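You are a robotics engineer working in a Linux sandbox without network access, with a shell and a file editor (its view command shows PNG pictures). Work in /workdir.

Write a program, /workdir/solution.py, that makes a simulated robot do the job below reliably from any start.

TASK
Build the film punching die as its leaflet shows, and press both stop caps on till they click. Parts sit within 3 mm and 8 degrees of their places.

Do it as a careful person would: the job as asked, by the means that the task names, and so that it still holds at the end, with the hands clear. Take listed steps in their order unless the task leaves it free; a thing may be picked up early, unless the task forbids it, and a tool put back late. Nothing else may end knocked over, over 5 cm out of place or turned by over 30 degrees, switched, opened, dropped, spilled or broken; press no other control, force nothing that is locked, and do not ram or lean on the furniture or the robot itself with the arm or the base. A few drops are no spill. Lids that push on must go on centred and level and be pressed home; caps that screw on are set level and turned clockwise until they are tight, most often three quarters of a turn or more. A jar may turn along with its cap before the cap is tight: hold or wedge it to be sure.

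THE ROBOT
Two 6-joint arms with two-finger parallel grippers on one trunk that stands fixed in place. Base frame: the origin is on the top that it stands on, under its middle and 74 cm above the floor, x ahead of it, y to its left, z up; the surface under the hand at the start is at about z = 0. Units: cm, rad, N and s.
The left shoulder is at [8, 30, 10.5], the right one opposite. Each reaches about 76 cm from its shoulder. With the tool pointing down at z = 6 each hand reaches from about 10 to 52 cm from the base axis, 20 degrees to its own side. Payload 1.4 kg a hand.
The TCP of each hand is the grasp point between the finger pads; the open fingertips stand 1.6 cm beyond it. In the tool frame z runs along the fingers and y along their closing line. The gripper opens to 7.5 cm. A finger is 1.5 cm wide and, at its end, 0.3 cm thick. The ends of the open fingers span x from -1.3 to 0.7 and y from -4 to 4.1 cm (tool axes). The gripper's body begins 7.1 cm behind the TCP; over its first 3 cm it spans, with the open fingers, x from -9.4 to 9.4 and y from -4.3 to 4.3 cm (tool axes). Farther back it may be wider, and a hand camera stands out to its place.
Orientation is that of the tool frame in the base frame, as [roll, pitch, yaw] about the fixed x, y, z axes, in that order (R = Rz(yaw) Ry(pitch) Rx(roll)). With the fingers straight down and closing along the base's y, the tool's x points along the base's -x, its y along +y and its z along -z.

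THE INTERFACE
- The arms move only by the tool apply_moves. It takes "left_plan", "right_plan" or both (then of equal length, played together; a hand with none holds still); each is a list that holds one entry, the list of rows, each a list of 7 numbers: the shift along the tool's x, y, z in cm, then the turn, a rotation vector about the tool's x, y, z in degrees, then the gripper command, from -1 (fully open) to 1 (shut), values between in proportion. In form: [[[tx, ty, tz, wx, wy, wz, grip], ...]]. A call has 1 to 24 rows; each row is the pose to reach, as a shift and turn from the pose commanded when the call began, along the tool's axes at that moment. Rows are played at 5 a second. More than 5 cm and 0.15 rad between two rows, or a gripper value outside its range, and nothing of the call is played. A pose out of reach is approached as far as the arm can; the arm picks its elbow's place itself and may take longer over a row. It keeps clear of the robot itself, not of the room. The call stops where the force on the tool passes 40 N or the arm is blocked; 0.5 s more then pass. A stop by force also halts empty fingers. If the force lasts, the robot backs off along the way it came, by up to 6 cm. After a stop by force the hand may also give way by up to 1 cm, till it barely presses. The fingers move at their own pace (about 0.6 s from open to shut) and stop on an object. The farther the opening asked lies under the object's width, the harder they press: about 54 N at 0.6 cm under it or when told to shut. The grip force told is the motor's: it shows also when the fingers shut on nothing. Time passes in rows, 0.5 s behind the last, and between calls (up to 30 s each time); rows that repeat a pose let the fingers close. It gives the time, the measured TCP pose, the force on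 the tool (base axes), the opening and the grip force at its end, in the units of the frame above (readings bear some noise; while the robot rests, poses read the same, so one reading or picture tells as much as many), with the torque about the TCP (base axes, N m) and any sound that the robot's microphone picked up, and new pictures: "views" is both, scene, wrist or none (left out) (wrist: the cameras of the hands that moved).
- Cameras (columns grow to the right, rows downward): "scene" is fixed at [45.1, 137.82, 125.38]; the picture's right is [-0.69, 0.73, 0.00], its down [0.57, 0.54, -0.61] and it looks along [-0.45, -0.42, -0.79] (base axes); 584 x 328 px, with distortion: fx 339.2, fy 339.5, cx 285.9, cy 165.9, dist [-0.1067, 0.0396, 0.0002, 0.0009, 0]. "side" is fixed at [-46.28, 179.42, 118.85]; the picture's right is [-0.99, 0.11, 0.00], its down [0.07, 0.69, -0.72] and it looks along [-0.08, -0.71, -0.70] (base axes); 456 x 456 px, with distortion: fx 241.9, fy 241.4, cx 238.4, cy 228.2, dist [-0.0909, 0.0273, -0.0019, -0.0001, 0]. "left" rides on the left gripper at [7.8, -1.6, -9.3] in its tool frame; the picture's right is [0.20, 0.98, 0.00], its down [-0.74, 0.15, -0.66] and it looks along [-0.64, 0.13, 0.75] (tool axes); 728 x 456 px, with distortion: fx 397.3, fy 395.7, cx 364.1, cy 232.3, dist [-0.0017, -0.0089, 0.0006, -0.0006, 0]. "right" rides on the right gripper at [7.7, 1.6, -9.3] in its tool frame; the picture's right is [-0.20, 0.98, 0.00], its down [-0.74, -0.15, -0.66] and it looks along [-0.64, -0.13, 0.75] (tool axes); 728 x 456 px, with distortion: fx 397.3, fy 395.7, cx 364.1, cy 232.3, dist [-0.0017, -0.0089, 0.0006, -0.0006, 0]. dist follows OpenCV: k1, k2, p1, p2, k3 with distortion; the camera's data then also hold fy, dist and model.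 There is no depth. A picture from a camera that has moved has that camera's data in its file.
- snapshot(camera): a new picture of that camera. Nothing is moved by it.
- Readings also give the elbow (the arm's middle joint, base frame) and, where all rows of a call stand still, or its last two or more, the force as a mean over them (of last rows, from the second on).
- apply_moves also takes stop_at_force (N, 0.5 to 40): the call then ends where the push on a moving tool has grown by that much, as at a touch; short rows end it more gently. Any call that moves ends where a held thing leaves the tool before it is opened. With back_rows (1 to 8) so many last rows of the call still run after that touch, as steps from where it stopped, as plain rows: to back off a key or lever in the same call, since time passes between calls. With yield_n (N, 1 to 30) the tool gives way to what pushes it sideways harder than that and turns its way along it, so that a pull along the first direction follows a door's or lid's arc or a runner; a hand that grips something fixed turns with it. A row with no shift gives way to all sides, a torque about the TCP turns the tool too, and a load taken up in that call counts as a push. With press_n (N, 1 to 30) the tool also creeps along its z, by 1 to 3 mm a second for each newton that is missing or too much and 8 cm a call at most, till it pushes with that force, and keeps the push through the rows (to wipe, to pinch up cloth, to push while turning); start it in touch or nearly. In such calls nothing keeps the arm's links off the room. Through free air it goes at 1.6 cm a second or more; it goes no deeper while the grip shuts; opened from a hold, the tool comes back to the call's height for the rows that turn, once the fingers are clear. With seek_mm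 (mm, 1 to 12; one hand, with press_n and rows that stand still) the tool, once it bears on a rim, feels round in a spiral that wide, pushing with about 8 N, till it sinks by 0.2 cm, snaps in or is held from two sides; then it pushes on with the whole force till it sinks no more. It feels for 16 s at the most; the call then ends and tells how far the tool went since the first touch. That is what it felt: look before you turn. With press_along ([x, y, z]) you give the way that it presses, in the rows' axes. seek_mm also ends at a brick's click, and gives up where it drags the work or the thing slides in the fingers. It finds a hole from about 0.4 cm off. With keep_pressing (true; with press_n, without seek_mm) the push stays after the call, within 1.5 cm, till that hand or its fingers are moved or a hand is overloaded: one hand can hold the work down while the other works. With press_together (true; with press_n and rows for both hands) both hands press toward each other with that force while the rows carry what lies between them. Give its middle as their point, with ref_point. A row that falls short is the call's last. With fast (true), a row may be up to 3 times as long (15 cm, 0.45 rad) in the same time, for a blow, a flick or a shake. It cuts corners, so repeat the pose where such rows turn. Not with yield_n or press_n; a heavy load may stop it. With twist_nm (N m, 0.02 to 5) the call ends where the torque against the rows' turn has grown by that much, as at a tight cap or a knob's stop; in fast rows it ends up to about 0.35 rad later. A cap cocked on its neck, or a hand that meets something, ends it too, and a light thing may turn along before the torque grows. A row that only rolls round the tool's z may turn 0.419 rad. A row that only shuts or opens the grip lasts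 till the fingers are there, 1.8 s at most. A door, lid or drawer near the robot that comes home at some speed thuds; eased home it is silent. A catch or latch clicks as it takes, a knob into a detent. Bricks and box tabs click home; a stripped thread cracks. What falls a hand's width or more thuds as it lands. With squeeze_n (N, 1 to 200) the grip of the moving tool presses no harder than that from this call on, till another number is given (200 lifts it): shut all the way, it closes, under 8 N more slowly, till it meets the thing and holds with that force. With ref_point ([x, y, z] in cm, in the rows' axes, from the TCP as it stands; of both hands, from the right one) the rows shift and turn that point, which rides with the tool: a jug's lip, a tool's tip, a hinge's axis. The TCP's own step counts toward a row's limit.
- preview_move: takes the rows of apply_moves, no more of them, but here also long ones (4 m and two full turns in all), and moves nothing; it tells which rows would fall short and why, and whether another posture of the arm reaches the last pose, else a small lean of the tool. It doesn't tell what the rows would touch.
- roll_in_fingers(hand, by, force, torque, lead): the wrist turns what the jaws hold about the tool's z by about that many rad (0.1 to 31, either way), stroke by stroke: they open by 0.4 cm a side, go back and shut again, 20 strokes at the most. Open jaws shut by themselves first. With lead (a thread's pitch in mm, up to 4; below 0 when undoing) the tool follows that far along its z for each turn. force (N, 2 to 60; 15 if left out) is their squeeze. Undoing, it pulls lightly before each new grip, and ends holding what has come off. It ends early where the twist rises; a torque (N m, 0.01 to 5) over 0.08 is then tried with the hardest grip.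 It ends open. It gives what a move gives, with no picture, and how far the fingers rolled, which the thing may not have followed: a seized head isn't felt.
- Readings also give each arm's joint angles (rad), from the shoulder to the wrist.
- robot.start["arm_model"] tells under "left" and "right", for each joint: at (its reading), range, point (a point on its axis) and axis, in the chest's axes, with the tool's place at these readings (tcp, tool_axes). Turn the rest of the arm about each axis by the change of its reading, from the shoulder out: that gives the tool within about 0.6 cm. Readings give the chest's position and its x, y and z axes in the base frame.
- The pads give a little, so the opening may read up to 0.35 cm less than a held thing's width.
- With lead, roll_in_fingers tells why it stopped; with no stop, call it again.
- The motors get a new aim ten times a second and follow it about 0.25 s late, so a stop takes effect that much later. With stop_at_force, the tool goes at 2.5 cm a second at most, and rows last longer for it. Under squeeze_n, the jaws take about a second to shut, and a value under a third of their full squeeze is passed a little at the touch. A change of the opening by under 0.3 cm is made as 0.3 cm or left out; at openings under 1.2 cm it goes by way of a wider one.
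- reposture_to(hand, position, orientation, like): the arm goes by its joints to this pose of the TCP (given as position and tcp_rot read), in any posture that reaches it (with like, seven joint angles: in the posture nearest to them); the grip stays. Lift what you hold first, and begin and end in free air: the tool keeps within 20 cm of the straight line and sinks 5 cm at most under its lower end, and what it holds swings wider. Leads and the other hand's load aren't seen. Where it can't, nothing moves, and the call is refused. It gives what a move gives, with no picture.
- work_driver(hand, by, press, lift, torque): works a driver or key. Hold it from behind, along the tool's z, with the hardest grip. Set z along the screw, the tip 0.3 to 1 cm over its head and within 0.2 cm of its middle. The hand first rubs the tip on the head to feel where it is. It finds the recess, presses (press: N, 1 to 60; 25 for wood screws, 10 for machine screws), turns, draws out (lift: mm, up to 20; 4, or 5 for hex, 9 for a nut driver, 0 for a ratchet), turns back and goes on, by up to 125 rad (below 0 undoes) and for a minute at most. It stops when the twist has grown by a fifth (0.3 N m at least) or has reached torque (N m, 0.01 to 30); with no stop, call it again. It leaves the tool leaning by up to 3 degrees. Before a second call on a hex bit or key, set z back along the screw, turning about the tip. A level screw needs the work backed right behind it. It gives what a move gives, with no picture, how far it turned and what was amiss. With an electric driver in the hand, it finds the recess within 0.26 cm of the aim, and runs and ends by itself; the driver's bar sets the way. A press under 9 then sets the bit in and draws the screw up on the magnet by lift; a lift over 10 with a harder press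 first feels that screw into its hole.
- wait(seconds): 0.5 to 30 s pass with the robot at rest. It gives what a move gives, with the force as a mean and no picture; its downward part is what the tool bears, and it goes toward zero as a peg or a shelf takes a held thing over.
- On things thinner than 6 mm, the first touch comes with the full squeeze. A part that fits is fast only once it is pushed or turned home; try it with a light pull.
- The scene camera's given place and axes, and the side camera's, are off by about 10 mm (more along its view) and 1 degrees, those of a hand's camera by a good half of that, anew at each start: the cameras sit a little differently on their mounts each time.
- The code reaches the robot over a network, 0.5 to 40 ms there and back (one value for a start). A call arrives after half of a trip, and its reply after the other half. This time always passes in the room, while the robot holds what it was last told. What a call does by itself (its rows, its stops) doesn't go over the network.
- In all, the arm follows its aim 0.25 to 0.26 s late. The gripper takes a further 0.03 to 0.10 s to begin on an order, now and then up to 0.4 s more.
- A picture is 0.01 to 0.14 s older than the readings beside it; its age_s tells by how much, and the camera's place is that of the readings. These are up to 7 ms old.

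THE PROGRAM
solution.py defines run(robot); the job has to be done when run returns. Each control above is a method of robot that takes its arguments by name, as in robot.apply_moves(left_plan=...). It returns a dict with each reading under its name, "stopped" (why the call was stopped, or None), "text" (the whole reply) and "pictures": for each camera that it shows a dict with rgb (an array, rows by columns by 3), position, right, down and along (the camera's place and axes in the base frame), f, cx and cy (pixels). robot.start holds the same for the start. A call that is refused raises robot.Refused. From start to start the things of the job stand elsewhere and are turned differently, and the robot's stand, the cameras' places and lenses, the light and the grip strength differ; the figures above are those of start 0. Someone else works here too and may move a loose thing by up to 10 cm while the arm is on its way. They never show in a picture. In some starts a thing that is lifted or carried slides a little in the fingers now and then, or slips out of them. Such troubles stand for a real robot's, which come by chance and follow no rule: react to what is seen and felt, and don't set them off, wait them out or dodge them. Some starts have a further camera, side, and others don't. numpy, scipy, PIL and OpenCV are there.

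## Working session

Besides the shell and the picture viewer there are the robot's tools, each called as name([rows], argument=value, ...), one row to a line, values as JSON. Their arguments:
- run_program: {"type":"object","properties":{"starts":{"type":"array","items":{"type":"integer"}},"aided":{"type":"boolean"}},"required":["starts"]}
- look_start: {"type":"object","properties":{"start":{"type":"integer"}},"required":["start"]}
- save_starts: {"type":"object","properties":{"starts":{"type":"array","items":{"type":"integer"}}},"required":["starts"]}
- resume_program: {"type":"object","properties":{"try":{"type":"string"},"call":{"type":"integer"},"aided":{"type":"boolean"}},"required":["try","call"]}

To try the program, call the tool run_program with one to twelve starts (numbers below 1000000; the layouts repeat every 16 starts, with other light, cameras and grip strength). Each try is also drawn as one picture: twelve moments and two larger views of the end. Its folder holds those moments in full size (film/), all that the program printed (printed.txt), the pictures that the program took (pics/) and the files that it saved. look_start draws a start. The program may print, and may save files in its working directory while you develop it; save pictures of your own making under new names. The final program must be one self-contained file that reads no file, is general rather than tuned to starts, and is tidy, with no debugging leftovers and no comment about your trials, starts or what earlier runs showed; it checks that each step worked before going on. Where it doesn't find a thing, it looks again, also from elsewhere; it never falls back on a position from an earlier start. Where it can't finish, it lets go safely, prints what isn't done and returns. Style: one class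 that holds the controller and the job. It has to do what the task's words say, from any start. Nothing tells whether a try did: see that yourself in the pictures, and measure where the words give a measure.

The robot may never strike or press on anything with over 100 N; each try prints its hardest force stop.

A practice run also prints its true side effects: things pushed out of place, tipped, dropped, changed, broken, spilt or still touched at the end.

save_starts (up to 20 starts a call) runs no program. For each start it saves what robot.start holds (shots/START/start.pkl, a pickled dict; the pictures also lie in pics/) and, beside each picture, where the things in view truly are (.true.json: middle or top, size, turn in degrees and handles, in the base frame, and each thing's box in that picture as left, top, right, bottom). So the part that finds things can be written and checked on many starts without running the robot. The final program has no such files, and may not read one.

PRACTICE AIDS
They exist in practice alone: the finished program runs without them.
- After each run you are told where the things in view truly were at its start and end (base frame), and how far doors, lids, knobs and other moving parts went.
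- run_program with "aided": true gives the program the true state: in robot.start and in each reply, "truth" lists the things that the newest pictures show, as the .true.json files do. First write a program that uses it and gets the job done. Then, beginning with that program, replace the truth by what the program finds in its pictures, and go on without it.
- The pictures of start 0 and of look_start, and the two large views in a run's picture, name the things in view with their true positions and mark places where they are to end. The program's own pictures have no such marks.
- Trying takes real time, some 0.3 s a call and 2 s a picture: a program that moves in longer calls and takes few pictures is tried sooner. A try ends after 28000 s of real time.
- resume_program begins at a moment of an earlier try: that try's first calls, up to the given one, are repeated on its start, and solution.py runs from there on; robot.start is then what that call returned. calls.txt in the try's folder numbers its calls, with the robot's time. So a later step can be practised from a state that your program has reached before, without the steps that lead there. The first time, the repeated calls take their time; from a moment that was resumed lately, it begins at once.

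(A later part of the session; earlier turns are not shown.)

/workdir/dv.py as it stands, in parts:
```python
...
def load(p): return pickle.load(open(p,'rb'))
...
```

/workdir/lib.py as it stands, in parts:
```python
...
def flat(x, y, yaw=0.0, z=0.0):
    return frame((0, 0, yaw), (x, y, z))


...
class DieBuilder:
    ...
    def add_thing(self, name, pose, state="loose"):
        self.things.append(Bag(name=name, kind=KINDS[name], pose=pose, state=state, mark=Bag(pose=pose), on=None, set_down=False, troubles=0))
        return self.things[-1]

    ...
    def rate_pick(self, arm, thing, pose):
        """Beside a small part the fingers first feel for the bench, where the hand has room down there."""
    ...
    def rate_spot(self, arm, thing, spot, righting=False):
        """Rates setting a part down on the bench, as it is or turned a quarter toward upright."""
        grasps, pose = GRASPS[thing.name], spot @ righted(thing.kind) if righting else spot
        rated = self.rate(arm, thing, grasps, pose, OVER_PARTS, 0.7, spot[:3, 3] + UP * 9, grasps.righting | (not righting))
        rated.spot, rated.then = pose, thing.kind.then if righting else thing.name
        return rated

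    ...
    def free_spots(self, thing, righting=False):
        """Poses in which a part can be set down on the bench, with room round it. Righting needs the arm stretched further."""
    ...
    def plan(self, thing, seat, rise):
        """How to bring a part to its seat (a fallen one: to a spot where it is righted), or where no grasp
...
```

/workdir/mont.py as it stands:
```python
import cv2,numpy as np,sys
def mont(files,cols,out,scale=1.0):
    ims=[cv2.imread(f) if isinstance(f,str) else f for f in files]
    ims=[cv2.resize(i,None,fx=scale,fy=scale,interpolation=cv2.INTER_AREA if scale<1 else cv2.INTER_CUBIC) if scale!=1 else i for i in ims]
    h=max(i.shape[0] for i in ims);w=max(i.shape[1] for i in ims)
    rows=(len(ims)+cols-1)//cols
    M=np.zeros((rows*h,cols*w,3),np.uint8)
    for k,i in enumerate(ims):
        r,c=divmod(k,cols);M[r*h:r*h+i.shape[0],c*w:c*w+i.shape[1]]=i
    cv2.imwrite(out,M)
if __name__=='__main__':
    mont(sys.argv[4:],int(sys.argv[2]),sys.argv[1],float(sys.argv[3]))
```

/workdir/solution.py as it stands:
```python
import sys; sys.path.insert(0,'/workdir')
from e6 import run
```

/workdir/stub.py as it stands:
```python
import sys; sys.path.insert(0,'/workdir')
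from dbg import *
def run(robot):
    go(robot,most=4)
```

```bash
cd /workdir; cat > t20.py <<'E'
import sys,pickle; from lib import *; import lib
np.set_printoptions(precision=2,suppress=True,linewidth=200)
n,B=pickle.load(open('runs/028_start3/ck_4.pkl','rb'))
for t in B.things: t.kind=KINDS[t.name]
B.robot=Bag(preview_move=lambda **k:{'text':''})
arm=B.arms['left'];B.make_way=lambda a:None
for name,K in KINDS.items():
    if not K.then: continue
    t=B.add_thing(name,flat(34,30.45,250*DEG))
    r=B.rate_pick(arm,t,t.pose)
    spots=B.free_spots(t,True)
    rs=sorted([B.rate_spot(arm,t,s,True) for s in spots],key=lambda p:p.costs.min())
    p=B.plan(t,None,0)
    print(name,'pick',r.costs[GRASPS[name].righting],r.feels[GRASPS[name].righting],'place',np.array([r.costs.min() for r in rs[:3]]),p and (p.cost,p.place.then))
    B.things.pop()
E
python3 t20.py; cp stub.py solution.py
```

```text
lying dowel pick [inf] [False] place [2.94 3.01 3.03] (np.float64(6.686716749633013), 'dowel')
lying spring pick [inf] [False] place [3.16 3.24 3.26] (np.float64(6.9024979096120465), 'spring')
lying cap pick [inf] [False] place [2.82 2.89 2.91] (np.float64(1.9783422014690857), 'lying cap')
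lying pilot punch pick [inf] [False] place [2.86 2.93 2.95] (np.float64(1.9423690494070827), 'lying pilot punch')
lying square punch pick [inf] [False] place [2.86 2.93 2.95] (np.float64(1.9423690494070827), 'lying square punch')
lying window punch pick [inf] [False] place [2.85 2.93 2.95] (np.float64(1.96016935279295), 'lying window punch')
edgewise window punch pick [inf] [False] place [2.85 2.94 2.96] (np.float64(1.96016935279295), 'edgewise window punch')
upturned cap pick [inf] [False] place [2.83 2.88 2.9 ] (np.float64(5.792777066065847), 'lying cap')
upturned pilot punch pick [inf] [False] place [2.83 2.91 2.93] (np.float64(5.799307398394777), 'lying pilot punch')
upturned square punch pick [inf] [False] place [2.83 2.91 2.93] (np.float64(6.580456650290958), 'lying square punch')
upturned window punch pick [inf] [False] place [2.84 2.9  2.92] (np.float64(6.585344676195772), 'lying window punch')
```

run_program(starts=[208,209,210,211,212,213,214,215], aided=true)

```text
start 208: the program ran to its end; ended at 1284 s after 1025 calls; force stops 0; side effects: none; picture: runs/030_start208/film.png
truly, at the start (base frame, cm): black die plate middle [34.2, 64.0, 0.5], turned 168.0 degrees; brass guide plate middle [10.4, 52.2, 0.4], turned 57.0 degrees; red top plate middle [40.8, 29.3, 0.6], turned 58.0 degrees; window punch middle [40.3, 52.3, 1.7], turned 51.0 degrees; black stop cap middle [48.5, 12.4, 0.9], turned 107.0 degrees; black stop cap middle [39.5, 10.8, 0.9], turned -126.0 degrees; silver thumb nut middle [28.0, -24.6, 4.9], turned -90.0 degrees; scrap tray middle [31.5, -39.0, 1.1], turned -90.0 degrees; black front bezel middle [28.0, -19.0, 3.8], turned -90.0 degrees; new screen middle [28.0, -19.0, 2.6], turned -90.0 degrees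; display leaflet middle [58.9, -19.0, 13.3], turned -90.0 degrees; punching die leaflet middle [61.6, 36.2, 13.3], turned -88.0 degrees; cracked screen middle [25.5, 0.5, 1.6], turned -87.0 degrees
truly, at the end (base frame, cm): black die plate middle [27.5, 40.5, 2.7], turned -90.0 degrees; brass guide plate middle [27.5, 40.5, 3.6], turned -90.0 degrees; red top plate middle [27.5, 40.5, 6.6], turned 90.0 degrees; window punch middle [26.8, 38.5, 4.2], turned -90.0 degrees; yellow die spring middle [27.4, 32.7, 4.1], turned 22.0 degrees; black stop cap middle [27.5, 32.7, 8.2], turned 63.0 degrees; black stop cap middle [27.5, 48.3, 8.2], turned -38.0 degrees; silver thumb nut middle [28.0, -24.6, 4.9], turned -90.0 degrees; black front bezel middle [28.0, -19.0, 3.8], turned -90.0 degrees; new screen middle [28.0, -19.0, 2.6], turned -90.0 degrees; scrap tray middle [31.5, -39.0, 1.1], turned -90.0 degrees; display leaflet middle [58.9, -19.0, 13.3], turned -90.0 degrees; cracked screen middle [25.7, 0.3, 1.6], turned -90.0 degrees; punching die leaflet middle [61.6, 36.2, 13.3], turned -88.0 degrees
Trying again: the spring slipped out of the fingers.
Trying again: the spring slipped out of the fingers.
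The die is built and both caps have clicked.

start 209: the program ran to its end; ended at 878 s after 639 calls; force stops 0; side effects: none; picture: runs/030_start209/film.png
truly, at the start (base frame, cm): black die plate middle [35.2, 36.0, 0.5], turned 3.0 degrees; brass guide plate middle [12.7, 6.4, 0.4], turned -174.0 degrees; red top plate middle [41.1, 12.6, 0.6], turned 70.0 degrees; window punch middle [25.7, 27.8, 1.7], turned 27.0 degrees; yellow die spring middle [36.4, -3.6, 1.9], turned 118.0 degrees; cracked screen middle [25.5, -29.5, 1.6], turned -87.0 degrees; silver thumb nut middle [28.0, -43.4, 4.9], turned -90.0 degrees; black front bezel middle [28.0, -49.0, 3.8], turned -90.0 degrees; clear cover window middle [28.0, -49.0, 3.2], turned -90.0 degrees; new screen middle [28.0, -49.0, 2.6], turned -90.0 degrees; panel back case middle [28.0, -49.0, 2.9], turned -90.0 degrees; display leaflet middle [58.9, -49.0, 13.3], turned -90.0 degrees; silver thumb nut middle [28.0, -54.6, 4.9], turned -90.0 degrees; punching die leaflet middle [60.2, 3.4, 13.3], turned -83.0 degrees; scrap tray middle [31.5, -69.0, 1.1], turned -90.0 degrees
truly, at the end (base frame, cm): black die plate middle [27.5, 10.5, 2.7], turned -90.0 degrees; brass guide plate middle [27.5, 10.5, 3.6], turned -90.0 degrees; red top plate middle [27.5, 10.5, 6.6], turned -90.0 degrees; window punch middle [26.8, 8.6, 4.2], turned -90.0 degrees; black stop cap middle [27.5, 18.3, 8.2], turned 21.0 degrees; cracked screen middle [25.5, -29.5, 1.6], turned -87.0 degrees; silver thumb nut middle [28.0, -43.4, 4.9], turned -90.0 degrees; black front bezel middle [28.0, -49.0, 3.8], turned -90.0 degrees; clear cover window middle [28.0, -49.0, 3.2], turned -90.0 degrees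; new screen middle [28.0, -49.0, 2.6], turned -90.0 degrees; panel back case middle [28.0, -49.0, 2.9], turned -90.0 degrees; silver thumb nut middle [28.0, -54.6, 4.9], turned -90.0 degrees; blue plug middle [29.9, 54.3, 0.6], turned -180.0 degrees; red plug middle [34.0, 56.3, 0.6], turned 180.0 degrees; display leaflet middle [58.9, -49.0, 13.3], turned -90.0 degrees; punching die leaflet middle [60.2, 3.4, 13.3], turned -83.0 degrees
The die is built and both caps have clicked.

start 210: the program ran to its end; ended at 815 s after 655 calls; force stops 0; side effects: none; picture: runs/030_start210/film.png
truly, at the start (base frame, cm): black die plate middle [36.4, 55.6, 0.5], turned 81.0 degrees; brass guide plate middle [15.8, 46.7, 0.4], turned 17.0 degrees; red top plate middle [38.5, 33.1, 0.6], turned -88.0 degrees; window punch middle [38.3, 19.4, 1.7], turned -102.0 degrees; yellow die spring middle [48.3, 23.4, 1.9], turned -82.0 degrees; black stop cap middle [42.9, 20.6, 0.9], turned -64.0 degrees; black front bezel middle [28.0, -29.0, 3.8], turned -90.0 degrees; display leaflet middle [58.9, -29.0, 13.3], turned -90.0 degrees; punching die leaflet middle [62.2, 37.5, 13.3], turned -90.0 degrees; scrap tray middle [31.5, -49.0, 1.1], turned -90.0 degrees; cracked screen middle [25.5, -9.5, 1.6], turned -87.0 degrees
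truly, at the end (base frame, cm): black die plate middle [27.5, 30.5, 2.7], turned -90.0 degrees; brass guide plate middle [27.5, 30.5, 3.6], turned -90.0 degrees; red top plate middle [27.5, 30.5, 6.6], turned -90.0 degrees; window punch middle [26.8, 28.5, 4.2], turned 90.0 degrees; black stop cap middle [27.5, 22.7, 8.2], turned 133.0 degrees; black front bezel middle [28.0, -29.0, 3.8], turned -90.0 degrees; cracked screen middle [25.5, -9.5, 1.6], turned -87.0 degrees; scrap tray middle [31.5, -49.0, 1.1], turned -90.0 degrees; display leaflet middle [58.9, -29.0, 13.3], turned -90.0 degrees; punching die leaflet middle [62.2, 37.5, 13.3], turned -90.0 degrees
The die is built and both caps have clicked.

start 211: the program ran to its end; ended at 1227 s after 910 calls; force stops 0; side effects: none; picture: runs/030_start211/film.png
truly, at the start (base frame, cm): black die plate middle [13.2, 2.3, 0.5], turned 140.0 degrees; brass guide plate middle [34.0, 29.7, 0.4], turned 168.0 degrees; red top plate middle [38.5, 11.0, 0.6], turned -90.0 degrees; window punch middle [15.1, 24.4, 1.7], turned -78.0 degrees; yellow die spring middle [46.5, -1.5, 1.9], turned 104.0 degrees; yellow die spring middle [19.6, -16.4, 1.9], turned -93.0 degrees; black stop cap middle [47.7, 15.7, 0.9], turned -6.0 degrees; black stop cap middle [17.2, -9.8, 0.9], turned 20.0 degrees; cracked screen middle [25.5, -29.5, 1.6], turned -87.0 degrees; silver thumb nut middle [28.0, -43.4, 4.9], turned -90.0 degrees; black front bezel middle [28.0, -49.0, 3.8], turned -90.0 degrees; clear cover window middle [28.0, -49.0, 3.2], turned -90.0 degrees; new screen middle [28.0, -49.0, 2.6], turned -90.0 degrees; panel back case middle [28.0, -49.0, 2.9], turned -90.0 degrees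; punching die leaflet middle [62.3, 17.1, 13.3], turned -90.0 degrees; display leaflet middle [58.9, -49.0, 13.3], turned -90.0 degrees
truly, at the end (base frame, cm): black die plate middle [27.5, 10.5, 2.7], turned -90.0 degrees; brass guide plate middle [27.5, 10.5, 3.6], turned -90.0 degrees; red top plate middle [27.3, 11.2, 9.1], turned -90.0 degrees; window punch middle [26.8, 8.6, 4.2], turned -90.0 degrees; yellow die spring middle [27.5, 18.2, 4.1], turned 118.0 degrees; yellow die spring middle [27.5, 2.7, 4.1], turned 50.0 degrees; black stop cap middle [47.7, 15.7, 0.9], turned -6.0 degrees; black stop cap middle [17.2, -9.8, 0.9], turned 20.0 degrees; cracked screen middle [25.5, -29.5, 1.6], turned -87.0 degrees; silver thumb nut middle [28.0, -43.4, 4.9], turned -90.0 degrees; black front bezel middle [28.0, -49.0, 3.8], turned -90.0 degrees; clear cover window middle [28.0, -49.0, 3.2], turned -90.0 degrees; new screen middle [28.0, -49.0, 2.6], turned -90.0 degrees; panel back case middle [28.0, -49.0, 2.9], turned -90.0 degrees; silver thumb nut middle [28.0, -54.6, 4.9], turned -90.0 degrees; yellow plug middle [21.7, 53.5, 0.6], turned 180.0 degrees
Trying again: the dowel does not go in.
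Trying again: the top plate is not on its seat.
The top plate is nowhere to be seen.
Not done: top plate, cap, cap

start 212: the program ran to its end; ended at 983 s after 727 calls; force stops 0; side effects: none; picture: runs/030_start212/film.png
truly, at the start (base frame, cm): black die plate middle [37.5, 20.1, 0.5], turned -155.0 degrees; brass guide plate middle [10.2, 5.5, 0.4], turned 75.0 degrees; red top plate middle [38.0, -0.1, 0.6], turned -87.0 degrees; window punch middle [44.0, -20.5, 1.7], turned 136.0 degrees; yellow die spring middle [45.6, 12.1, 1.9], turned 103.0 degrees; black stop cap middle [39.8, -14.5, 0.9], turned -137.0 degrees; cracked screen middle [25.5, -39.5, 1.6], turned -87.0 degrees; red plug middle [34.0, 46.3, 0.6], turned 180.0 degrees; punching die leaflet middle [58.3, 6.6, 13.3], turned -90.0 degrees; black front bezel middle [28.0, -59.0, 3.8], turned -90.0 degrees; display leaflet middle [58.9, -59.0, 13.3], turned -90.0 degrees; wiring chart middle [63.9, 65.2, 13.3], turned -90.0 degrees
truly, at the end (base frame, cm): black die plate middle [27.5, 0.5, 2.7], turned -90.0 degrees; brass guide plate middle [27.5, 0.5, 3.6], turned -90.0 degrees; red top plate middle [27.5, 0.5, 6.6], turned -90.0 degrees; black stop cap middle [27.5, -7.3, 8.2], turned -144.0 degrees; cracked screen middle [25.5, -39.5, 1.6], turned -87.0 degrees; silver thumb nut middle [28.0, -53.4, 4.9], turned -90.0 degrees; black front bezel middle [28.0, -59.0, 3.8], turned -90.0 degrees; clear cover window middle [28.0, -59.0, 3.2], turned -90.0 degrees; new screen middle [28.0, -59.0, 2.6], turned -90.0 degrees; panel back case middle [28.0, -59.0, 2.9], turned -90.0 degrees; punching die leaflet middle [58.3, 6.6, 13.3], turned -90.0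 degrees
The die is built and both caps have clicked.

start 213: the program ran to its end; ended at 755 s after 601 calls; force stops 0; side effects: none; picture: runs/030_start213/film.png
truly, at the start (base frame, cm): black die plate middle [26.0, 60.5, 0.5], turned 130.0 degrees; brass guide plate middle [13.0, 45.6, 0.4], turned -73.0 degrees; red top plate middle [38.7, 54.0, 0.6], turned -91.0 degrees; window punch middle [39.0, 26.0, 1.7], turned 60.0 degrees; yellow die spring middle [49.0, 12.4, 1.9], turned 126.0 degrees; black stop cap middle [39.5, 40.1, 0.9], turned 122.0 degrees; scrap tray middle [31.5, -39.0, 1.1], turned -90.0 degrees; black front bezel middle [28.0, -19.0, 3.8], turned -90.0 degrees; new screen middle [28.0, -19.0, 2.6], turned -90.0 degrees; panel back case middle [28.0, -19.0, 2.9], turned -90.0 degrees; display leaflet middle [58.9, -19.0, 13.3], turned -90.0 degrees; punching die leaflet middle [59.2, 42.2, 13.3], turned -82.0 degrees; cracked screen middle [25.5, 0.5, 1.6], turned -87.0 degrees
truly, at the end (base frame, cm): black die plate middle [27.5, 40.5, 2.7], turned -90.0 degrees; brass guide plate middle [27.5, 40.5, 3.6], turned -90.0 degrees; red top plate middle [27.5, 40.6, 6.6], turned -90.0 degrees; window punch middle [26.8, 38.5, 4.2], turned 90.0 degrees; yellow die spring middle [27.4, 32.6, 4.1], turned 125.0 degrees; black stop cap middle [27.5, 32.7, 8.2], turned -4.0 degrees; black front bezel middle [28.0, -19.0, 3.8], turned -90.0 degrees; new screen middle [28.0, -19.0, 2.6], turned -90.0 degrees; panel back case middle [28.0, -19.0, 2.9], turned -90.0 degrees; scrap tray middle [31.5, -39.0, 1.1], turned -90.0 degrees; display leaflet middle [58.9, -19.0, 13.3], turned -90.0 degrees; punching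 die leaflet middle [59.2, 42.2, 13.3], turned -82.0 degrees; cracked screen middle [25.5, 0.5, 1.6], turned -87.0 degrees
The die is built and both caps have clicked.

start 214: the program ran to its end; ended at 867 s after 636 calls; force stops 0; side effects: none; picture: runs/030_start214/film.png
truly, at the start (base frame, cm): black die plate middle [38.8, 36.4, 0.5], turned 89.0 degrees; brass guide plate middle [21.8, 41.4, 0.4], turned 65.0 degrees; red top plate middle [41.8, 12.4, 0.6], turned -75.0 degrees; window punch middle [10.3, 1.1, 1.7], turned 43.0 degrees; yellow die spring middle [33.7, 9.8, 1.9], turned 46.0 degrees; yellow die spring middle [5.9, 13.2, 1.9], turned 15.0 degrees; black stop cap middle [38.0, 25.1, 0.9], turned 64.0 degrees; black stop cap middle [47.1, -7.3, 0.9], turned -12.0 degrees; silver thumb nut middle [28.0, -33.4, 4.9], turned -90.0 degrees; black front bezel middle [28.0, -39.0, 3.8], turned -90.0 degrees; clear cover window middle [28.0, -39.0, 3.2], turned -90.0 degrees; new screen middle [28.0, -39.0, 2.6], turned -90.0 degrees; panel back case middle [28.0, -39.0, 2.9], turned -90.0 degrees; silver thumb nut middle [28.0, -44.6, 4.9], turned -90.0 degrees; cracked screen middle [25.5, -19.5, 1.6], turned -87.0 degrees; punching die leaflet middle [60.1, 24.2, 13.3], turned -96.0 degrees
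truly, at the end (base frame, cm): black die plate middle [27.5, 20.5, 2.7], turned -90.0 degrees; brass guide plate middle [27.5, 20.4, 3.6], turned -90.0 degrees; red top plate middle [27.5, 20.5, 6.6], turned -90.0 degrees; black stop cap middle [27.5, 28.3, 8.2], turned -12.0 degrees; silver thumb nut middle [28.0, -33.4, 4.9], turned -90.0 degrees; black front bezel middle [28.0, -39.0, 3.8], turned -90.0 degrees; clear cover window middle [28.0, -39.0, 3.2], turned -90.0 degrees; new screen middle [28.0, -39.0, 2.6], turned -90.0 degrees; silver thumb nut middle [28.0, -44.6, 4.9], turned -90.0 degrees; panel back case middle [28.0, -39.0, 2.9], turned -90.0 degrees; cracked screen middle [25.5, -19.5, 1.6], turned -87.0 degrees; punching die leaflet middle [60.1, 24.2, 13.3], turned -96.0 degrees; display leaflet middle [58.9, -39.0, 13.3], turned -90.0 degrees; scrap tray middle [31.5, -59.0, 1.1], turned -90.0 degrees; blue plug middle [29.9, 64.3, 0.6], turned -180.0 degrees; red plug middle [34.0, 66.3, 0.6], turned 180.0 degrees
The die is built and both caps have clicked.

start 215: the program ran to its end; ended at 908 s after 652 calls; force stops 0; side effects: none; picture: runs/030_start215/film.png
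truly, at the start (base frame, cm): black die plate middle [32.2, 23.4, 0.5], turned 108.0 degrees; brass guide plate middle [17.6, 21.3, 0.4], turned 164.0 degrees; red top plate middle [42.7, 3.4, 0.6], turned -80.0 degrees; window punch middle [40.2, -17.8, 1.7], turned -163.0 degrees; pilot punch middle [47.0, -12.9, 1.7], turned 24.0 degrees; yellow die spring middle [14.1, -1.9, 1.9], turned 38.0 degrees; yellow die spring middle [20.6, -11.8, 1.9], turned 4.0 degrees; black stop cap middle [51.0, -22.3, 0.9], turned 17.0 degrees; cracked screen middle [25.5, -39.5, 1.6], turned -87.0 degrees; red plug middle [34.0, 46.3, 0.6], turned 180.0 degrees; blue plug middle [29.9, 44.3, 0.6], turned -180.0 degrees; yellow plug middle [21.7, 43.5, 0.6], turned 180.0 degrees; silver thumb nut middle [28.0, -53.4, 4.9], turned -90.0 degrees; punching die leaflet middle [61.3, 9.6, 13.3], turned -88.0 degrees; black front bezel middle [28.0, -59.0, 3.8], turned -90.0 degrees; new screen middle [28.0, -59.0, 2.6], turned -90.0 degrees
truly, at the end (base frame, cm): black die plate middle [27.5, 0.5, 2.7], turned -90.0 degrees; brass guide plate middle [27.5, 0.4, 3.6], turned -90.0 degrees; red top plate middle [27.5, 0.5, 6.6], turned -90.0 degrees; window punch middle [26.8, -1.5, 4.2], turned -90.0 degrees; yellow die spring middle [27.5, 8.4, 4.1], turned -54.0 degrees; yellow die spring middle [27.5, -7.4, 4.1], turned -22.0 degrees; black stop cap middle [27.5, -7.3, 8.2], turned 47.0 degrees; cracked screen middle [25.5, -39.5, 1.6], turned -87.0 degrees; blue plug middle [29.9, 44.3, 0.6], turned -180.0 degrees; yellow plug middle [21.7, 43.5, 0.6], turned 180.0 degrees; red plug middle [34.0, 46.3, 0.6], turned 180.0 degrees; silver thumb nut middle [28.0, -53.4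, 4.9], turned -90.0 degrees; black front bezel middle [28.0, -59.0, 3.8], turned -90.0 degrees; clear cover window middle [28.0, -59.0, 3.2], turned -90.0 degrees; new screen middle [28.0, -59.0, 2.6], turned -90.0 degrees; panel back case middle [28.0, -59.0, 2.9], turned -90.0 degrees
The die is built and both caps have clicked.
```

```bash
cd /workdir; python3 sm.py 030
```

```text
030_start208  0:Lt1h.02 1:Lt1h-.0 2:Lt2h.02 3:Lt1h.04 4:L(-.10)t1h.1 5:L(.03)t1h.01 6:L(.03)t10h-.02 7:Lp-0.3(.10) {609 stopped in row 7 (left hand): the held thing left the tool}  <609 spring slipped out of the fingers> L(.11) {629 heard: thud}  {629 stopped in row 8 (left hand): the held thing left the tool}  <629 spring slipped out of the fingers>  SEARCH@630 Lsp-0.6(.05)L(.30)t1h.04 8: SEARCH@730  SEARCH@745 Ls(.19)Lsp-0.6(.41)L(.48)t1h.15 9:Lt1h.01 10:L(-.07)t1h-.03 11:L(-.15)t1h-.0 [1025] END t=1284 real 1122
030_start209  0:Lt1h-.02 1:Rt3h-.12 2:Lt1h.01 3:Lp0.1t1h.01 4:L(.20)t1h.01 5:L(.20)t1h-.04 6: SEARCH@322 L(.12)t3h-.02 7:L(.05)t1h.01 8:Rp-0.1(-.09)t1h.17 9:Lt1h.02 10:L(.12)t1h-.07 11:R(.05)t1h.03 [639] END t=878 real 800
030_start210  0:Lt1h-.02 1:Lt1h.01 2:Lt1h.03 3:Lt2h.03 4:Lp-0.1(.43)t1h.01 5:Lp-0.5t3h-.35 6:L(.02)t4h-.05 7:L(.05)t1h-.03 8:L(.16)t1h-.09 9:Lt1h.02 10:L(.01)t1h.09 11:L(.28)t1h.02 [655] END t=815 real 773
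030_start211  0:Lt1h-.08 1:R <271 dowel does not go in>  PUT@273 R(.10)t1h-.05 2:Lp-0.3t1h.02 3:Lp-0.1t1h.02 4:L(.03)t1h.04 5:Rs(-.21)L(.32)t1h.04 6:Lp-0.1(.06)t5h.05 7:Lp-0.1(-.17)t1h-.15 8:Rp-0.1(.08)t1h.04 9:Lt3hNONE <787 top plate is not on its seat>  SEARCH@787  SEARCH@797  SEARCH@824  SEARCH@853  SEARCH@881  [910] END t=1227 real 1049
030_start212  0:Rt1h.05 1:Rt1h.06 2:LsLt1h-.04 3:Lsp0.5Lt1h-.02 4:R(-.05)t1h-.01 5:L(.14)t1h.06 6:R(-.07)t2h-.0 7:L(-.18)t1h.12 8:R(-.07)t1h.01 9:Lt5h-.01 10:Rp-0.1(-.11)t1h.17 11:R(.20)t1h.02 [727] END t=983 real 875
030_start213  0:Lt1h-.03 1:Lt1h-.08 2:Lt1h-.01 3:Lt1h.02 4:Lt1h.04 5:L(.09)t1h.07 6:L(-.07)t1h-.04 7:L(.22)t1h-.05 8:L(-.06)t1h.12 9:Lt3h.07 10:L(-.02)t1h.04 11:Lp-0.1(.11)t1h.23 [601] END t=755 real 708
030_start214  0:Lt1h-.01 1:Lt1h-.05 2:Lt1h.01 3:Lt1h.03 4:L(.33)t1h.05 5:Lsp0.5(-.16)L(.25)t2h.05 6:L(.44)t1h.05 7:L(.09)t1h-.04 8:L(.34)t1h.09 9:Lt4h-.26 10:L(-.05)t1h.01 11:Rp-0.3(-1.06)t2h-.1 [636] END t=866 real 768
030_start215  0:Rt1h.06 1:Rt2h-.07 2:Lt1h.01 3:LsLt1h.03 4:R(-.52)t1h.07 5:Rp0.3(-.60)t1h.01 6:R(-.26)t1h.03 7:L(.26)t1h.03 8:R(.26)t1h-.13 9:Lp0.1t1h-.02 10:R(.02)t3h.03 11:R(-.39)t1h-.01 [652] END t=908 real 816
```

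```bash
cd /workdir; grep -v -E ">> stopped.*: force" runs/030_start211/log.txt | sed -n '/STEP 9/,/SEARCH/p' | cut -c1-170
```

```text
[730] STEP 9 top plate t=919 real 867
[733] PLAN top plate [39.   11.31] left cost 3.2 pitch 0.00 grasp 24 0 
[737]    fit top plate (-0.18 0.07 -0.18|-0.1 -0.2 -0.0) 0.99/99
[740]    fit top plate (-0.06 0.10 0.09|0.1 0.2 -0.2) 0.98/101
[744]    fit top plate (0.04 0.06 -0.01|0.1 0.0 -0.0) 0.98/102
[748] PICKED width 4.75 hold (0.01 0.00 -0.10|0.0 -0.0 0.0)
[751]    fit top plate (-0.03 0.04 0.03|-0.1 0.1 -0.1) 0.98/102
[751]    fit guide plate (0.29 0.51 0.61|0.1 -1.0 -0.1) 0.80/102
[751]   offset [0.59 5.91 2.58] hold (-0.03 0.04 -0.09|-0.0 0.1 -0.1) TRUE [33.5, 10.5, 9.9] yaw -90.0 tilt 0
[756]    fit top plate (-0.02 0.05 0.04|-0.1 0.1 -0.1) 0.99/102
[756]    fit guide plate (-0.21 0.02 -0.10|-0.0 -0.3 -0.1) 0.93/43
[756]   offset [0.08 0.28 3.29] hold (-0.03 0.05 -0.08|-0.0 0.0 -0.1) TRUE [27.6, 11.2, 10.4] yaw -90.0 tilt 2
[760]    fit top plate (-0.02 0.05 0.03|-0.1 0.1 -0.1) 0.99/102
[760]    fit guide plate (0.04 0.03 -0.03|0.0 -0.0 -0.1) 0.88/21
[760]   offset [ 0.02 -0.07  2.85] hold (-0.03 0.05 -0.09|-0.0 0.0 -0.1) TRUE [27.3, 11.2, 9.9] yaw -90.0 tilt 2
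[762]   press 10 dz -0.42 F [-0.8 -0.9 -0.1]
[763]    fit top plate (-0.02 0.05 0.04|-0.0 0.1 -0.1) 0.98/102
[763]    fit guide plate (0.03 -0.03 0.03|-0.0 0.0 0.1) 0.91/21
[763]   offset [-0.12 -0.16  1.95] hold (-0.03 0.05 -0.08|-0.0 0.0 -0.1) TRUE [27.2, 11.3, 9.1] yaw -90.0 tilt 2
[766]   press 10 dz 0.64 F [ 0.7 -1.5  1. ]
[767]    fit top plate (0.03 0.05 0.01|-0.0 0.3 0.0) 0.98/102
[767]    fit guide plate (-0.01 -0.04 0.04|-0.0 0.0 0.2) 0.87/21
[767]   offset [-0.23 -0.22  1.95] hold (0.02 0.05 -0.08|-0.0 0.3 0.0) TRUE [27.2, 11.3, 9.1] yaw -90.0 tilt 2
[772]    fit top plate (0.02 0.05 0.01|-0.0 0.3 0.0) 0.99/102
[772]    fit guide plate (0.02 -0.02 0.02|-0.0 0.0 -0.1) 0.96/21
[772]   offset [ 0.03 -0.01  3.04] hold (0.02 0.05 -0.08|-0.0 0.3 -0.0) TRUE [27.4, 11.0, 10.2] yaw -90.0 tilt 2
[774]    fit top plate (0.02 0.05 0.01|-0.0 0.3 0.0) 0.98/102
[774]    fit guide plate (0.04 -0.00 -0.00|-0.0 0.0 -0.0) 0.88/21
[774]   offset [-0.02 -0.05  2.75] hold (0.02 0.05 -0.08|-0.0 0.3 0.0) TRUE [27.4, 11.1, 9.9] yaw -90.0 tilt 2
[776]   press 10 dz -0.46 F [ 1.1 -2.1  1.5]
[777]    fit top plate (0.03 0.05 -0.01|-0.0 0.3 -0.0) 0.96/102
[777]    fit guide plate (-0.02 -0.10 0.10|-0.1 0.0 0.1) 0.92/22
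[777]   offset [-0.12 -0.06  1.79] hold (0.03 0.05 -0.09|-0.0 0.3 -0.0) TRUE [27.4, 11.1, 9.1] yaw -90.0 tilt 2
[777] ENTERED
[781]   press 10 dz 1.80 F [-3.1  1.7 -0.7]
[782]    fit top plate (0.04 0.05 -0.01|0.0 0.4 0.1) 0.98/102
[782]    fit guide plate (-0.01 0.02 -0.01|0.0 -0.0 0.0) 0.89/21
[782]   offset [-0.19 -0.12  1.81] hold (0.04 0.05 -0.08|-0.0 0.4 0.1) TRUE [27.3, 11.1, 9.1] yaw -90.0 tilt 2
[785]    fit guide plate (0.01 -0.00 -0.00|-0.0 0.0 -0.0) 1.00/20
[785]    fit top plate (-0.00 -0.05 0.32|1.2 -1.1 -1.3) 0.32/81
[785] HEIGHT top plate None TRUE [27.3, 11.2, 9.1] yaw -90.0 tilt 0
[787] SETBACK the top plate is not on its seat
[787] SEARCH top plate 0
```

```bash
cd /workdir; W=170 ./lg 030_start211 | sed -n '/STEP 1 /,/STEP 2/p' | cut -c1-150 | awk 'NR<30 || /PUT|SETB|PLAN|PICK/'; W=170 ./lg 030_start208 "offset" | sed -n '/STEP 7 /,/STEP 9/p'
```

```text
[67] STEP 1 dowel t=116 real 118
[70] PLAN dowel [ 24.51 -12.35] right cost 4.0 pitch 0.00 grasp 176 40 
[83] PICKED width 0.68 hold (0.07 0.00 -0.14|0.0 -0.0 -0.0)
[87]   offset [-0.28 -0.37  2.41] hold (0.06 -0.05 -0.15|-0.1 -0.1 -0.0) TRUE [27.2, 5.2, 5.2] yaw 16.0 tilt 1
[92]   offset [ 0.09 -0.01  1.93] hold (0.06 -0.04 -0.15|-0.0 -0.1 -0.0) TRUE [27.6, 5.5, 4.7] yaw 15.0 tilt 1
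[96]   offset [ 0.05 -0.13  1.72] hold (0.07 -0.05 -0.15|-0.0 -0.1 -0.0) TRUE [27.6, 5.4, 4.5] yaw 15.0 tilt 1
[100]   offset [-0.06 -0.12  1.54] hold (0.07 -0.04 -0.14|-0.0 -0.0 -0.0) TRUE [27.5, 5.4, 4.3] yaw 15.0 tilt 1
[102]   press 10 dz -0.13 F [-0.3 -1.1 -0.5]
[103]   offset [-0.02 -0.05  1.16] hold (0.07 -0.04 -0.15|-0.1 -0.0 -0.0) TRUE [27.5, 5.5, 3.9] yaw 15.0 tilt 1
[109]   offset [0.02 0.11 2.23] hold (0.06 -0.05 -0.15|-0.1 -0.1 -0.0) TRUE [27.5, 5.6, 5.0] yaw 15.0 tilt 1
[113]   offset [-0.02  0.15  1.42] hold (0.07 -0.04 -0.15|-0.0 -0.1 -0.0) TRUE [27.5, 5.7, 4.2] yaw 16.0 tilt 1
[117]   offset [0.06 0.18 1.51] hold (0.07 -0.05 -0.15|-0.0 -0.1 -0.0) TRUE [27.6, 5.7, 4.3] yaw 15.0 tilt 1
[118]   press 10 dz 0.26 F [-0.7 -1.5 -0.6]
[119]   offset [0.05 0.16 1.43] hold (0.07 -0.05 -0.15|-0.0 -0.1 -0.0) TRUE [27.6, 5.7, 4.2] yaw 15.0 tilt 1
[124]   offset [-0.02 -0.05  1.92] hold (0.07 -0.05 -0.15|0.0 -0.1 -0.0) TRUE [27.5, 5.5, 4.7] yaw 15.0 tilt 1
[126]   offset [ 0.01 -0.01  1.72] hold (0.07 -0.05 -0.15|0.0 -0.1 -0.0) TRUE [27.5, 5.5, 4.4] yaw 15.0 tilt 1
[128]   press 10 dz -0.05 F [1.6 3.2 1.4]
[129]   offset [-0.01 -0.06  1.2 ] hold (0.07 -0.04 -0.14|-0.0 -0.0 -0.0) TRUE [27.5, 5.5, 4.0] yaw 15.0 tilt 1
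[134]   offset [0.06 0.06 1.93] hold (0.07 -0.05 -0.15|-0.0 -0.1 -0.0) TRUE [27.6, 5.6, 4.7] yaw 15.0 tilt 1
[138]   offset [0.05 0.05 1.47] hold (0.06 -0.04 -0.15|-0.0 -0.1 -0.0) TRUE [27.6, 5.6, 4.2] yaw 15.0 tilt 1
[139]   press 10 dz 0.23 F [0.6 0.4 0.2]
[140]   offset [0.09 0.1  1.42] hold (0.07 -0.05 -0.15|0.0 -0.1 -0.0) TRUE [27.6, 5.6, 4.2] yaw 16.0 tilt 1
[145]   offset [-0.   -0.1   1.71] hold (0.07 -0.05 -0.15|-0.0 -0.1 -0.0) TRUE [27.5, 5.4, 4.5] yaw 16.0 tilt 1
[149]   offset [-0.04  0.    1.89] hold (0.07 -0.05 -0.15|-0.0 -0.1 -0.0) TRUE [27.5, 5.5, 4.7] yaw 15.0 tilt 1
[153]   offset [-0.09 -0.01  1.56] hold (0.07 -0.05 -0.15|-0.1 -0.1 -0.0) TRUE [27.4, 5.5, 4.3] yaw 16.0 tilt 1
[155]   press 10 dz 0.05 F [-4.1 -4.7 -1.6]
[156]   offset [-0.07 -0.02  1.31] hold (0.07 -0.04 -0.14|-0.0 -0.0 -0.0) TRUE [27.5, 5.5, 4.1] yaw 16.0 tilt 1
[161]   offset [-0.09  0.02  1.88] hold (0.07 -0.04 -0.15|-0.0 -0.1 -0.0) TRUE [27.4, 5.5, 4.7] yaw 16.0 tilt 1
[165]   offset [0.05 0.13 1.59] hold (0.07 -0.05 -0.15|-0.0 -0.1 -0.0) TRUE [27.6, 5.6, 4.4] yaw 16.0 tilt 1
[271] SETBACK the dowel does not go in
[273] PUT ASIDE
[288] PLAN dowel [ 14.04 -15.14] right cost 3.6 pitch 0.00 grasp 72 72 
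[305] PICKED width 0.65 hold (-0.07 0.00 -0.11|-0.0 -0.1 0.0)
[456] STEP 7 spring t=580 real 610
[593] PLAN spring [13.01 26.69] left cost 7.4 pitch -0.35 grasp 12 76 
[601]   press 9 dz 0.10 F [0.1 0.8 0.9]
[609]    >> stopped in row 7 (left hand): the held thing left the tool
[609] SETBACK the spring slipped out of the fingers
[612] PLAN spring [18.35  8.97] left cost 2.9 pitch 0.00 grasp 120 56 
[621]   press 9 dz 0.11 F [-0.7 -0.2  1.1]
[629]    >> heard: thud
[629]    >> stopped in row 8 (left hand): the held thing left the tool
[629] SETBACK the spring slipped out of the fingers
[630] SEARCH spring 0
[642] CHANGES [array([16.3 , 21.29,  0.  ]), array([17.18,  4.33,  0.  ]), array([ 31.5 , -50.48,   0.  ]), array([ 31.48, -46.65,   0.  ]), array([ 37.43, -50.16,   0.  
[651] IDENTIFIED [16.3  21.29  0.  ] lying spring [16.28 21.48] 75 TRUE [17.0, 21.6, 1.0] yaw -16.0 tilt 90
[653] PLAN lying spring [16.28 21.48] left cost 6.6 pitch -0.62 grasp 11 5 STAGE [24.52 57.6 ] spring
[662]   press 9 dz 0.05 F [ 0.6 -3.5 -0.6]
[670] PICKED width 1.95 hold (0.01 0.00 -0.01|-0.0 0.1 0.0)
[670] SET DOWN
[678]   press 8 dz 0.39 F [ 0.4 -0.7 -0.6]
[687] IDENTIFIED [24.66 57.39  0.  ] spring [24.71 57.28] -0 TRUE [25.7, 56.8, 1.9] yaw 126.0 tilt 0
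[689] PLAN spring [24.71 57.28] left cost 3.6 pitch 0.00 grasp 80 48 
[699]   press 9 dz 0.30 F [0.1 0.5 0.5]
[707] PICKED width 1.95 hold (0.09 0.00 -0.01|0.0 0.1 0.0)
[720]   press 10 dz -3.27 F [-1.  -1.3  0.4]
[721] ENTERED
[724]   press 10 dz -0.02 F [-3.5 -4.4 -0.4]
[728] HEIGHT spring 0.04 TRUE [27.5, 48.3, 4.1] yaw 67.0 tilt 0
[730] STEP 8 spring t=822 real 795
[730] SEARCH spring 0
[740] CHANGES [array([27.5 , 31.46,  2.23])]
[745] IDENTIFIED [27.5  31.46  2.23] nothing TRUE [27.5, 48.3, 4.1] yaw 67.0 tilt 0
[745] THINGS []
[745] SEARCH spring 1
[783] CHANGES [array([17.3 ,  4.39,  0.  ]), array([ 37.7 , -50.03,   0.  ])]
[788] IDENTIFIED [17.3   4.39  0.  ] lying spring [17.34  4.97] 101 TRUE [17.8, 4.8, 1.0] yaw 9.0 tilt 90
[792] PLAN lying spring [17.34  4.97] left cost 1.9 pitch 0.00 grasp 6 0 STAGE [16.   50.69] lying spring
[801]   press 9 dz 0.19 F [0.  0.1 1.9]
[808] PICKED width 1.95 hold (-0.07 0.00 0.03|0.0 0.0 0.0)
[808] SET DOWN
[815]   press 8 dz 0.33 F [-0.4  0.2  0.4]
[823] PLAN lying spring [16.01 50.82] left cost 6.3 pitch -0.62 grasp 5 5 STAGE [18.91 59.22] spring
[833]   press 9 dz 0.41 F [-0.1 -3.7  1.3]
[839] PICKED width 1.95 hold (0.07 0.00 -0.02|0.0 0.1 0.0)
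[839] SET DOWN
[847]   press 8 dz 0.90 F [-0.2 -1.6 -0.5]
[859] IDENTIFIED [18.12 58.76  0.  ] spring [18.3  59.08] 0 TRUE [19.5, 58.7, 1.9] yaw 97.0 tilt 0
[861] PLAN spring [18.3  59.08] left cost 2.9 pitch 0.00 grasp 88 48 
[872]   press 9 dz 0.48 F [-1.6 -2.5  0.3]
[880] PICKED width 1.95 hold (0.11 -0.00 0.14|0.0 0.1 -0.0)
[893]   press 10 dz -3.35 F [ 0.5 -0.8  0.4]
[894] ENTERED
[897]   press 10 dz 0.01 F [-1.5 -1.   0.2]
[901] HEIGHT spring 0.15 TRUE [27.4, 32.7, 4.1] yaw 22.0 tilt 0
[903] STEP 9 top plate t=1120 real 1002
```

```bash
cd /workdir; cat crop.py; python3 - <<'E'
import cv2,numpy as np
a=[cv2.imread('runs/030_start211/ov/%04d.jpg'%n) for n in (751,760)]
cv2.imwrite('v/a.png',np.vstack([cv2.resize(x,None,fx=.8,fy=.8,interpolation=cv2.INTER_AREA) for x in a]))
E
```

```text
import sys,cv2,glob
from mont import mont
# crop.py run cols x0 y0 x1 y1 scale n...
d=glob.glob('/workdir/runs/'+sys.argv[1]+'*')[0];cols=int(sys.argv[2]);x0,y0,x1,y1=[2*int(v) for v in sys.argv[3:7]];sc=float(sys.argv[7]);ims=[]
for n in sys.argv[8:]:
    im=cv2.imread(f'{d}/ov/{int(n):04d}.jpg')
    if im is None:
        g=glob.glob(f"{d}/pics/{int(n):03d}_*.png")
        if not g: continue
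        im=cv2.resize(cv2.imread(g[0]),None,fx=2,fy=2,interpolation=2)
    im=im[y0:y1,x0:x1].copy();cv2.putText(im,n,(5,35),0,1.1,(0,255,255),2);ims.append(im)
mont(ims,cols,'/workdir/v/a.png',sc)
```

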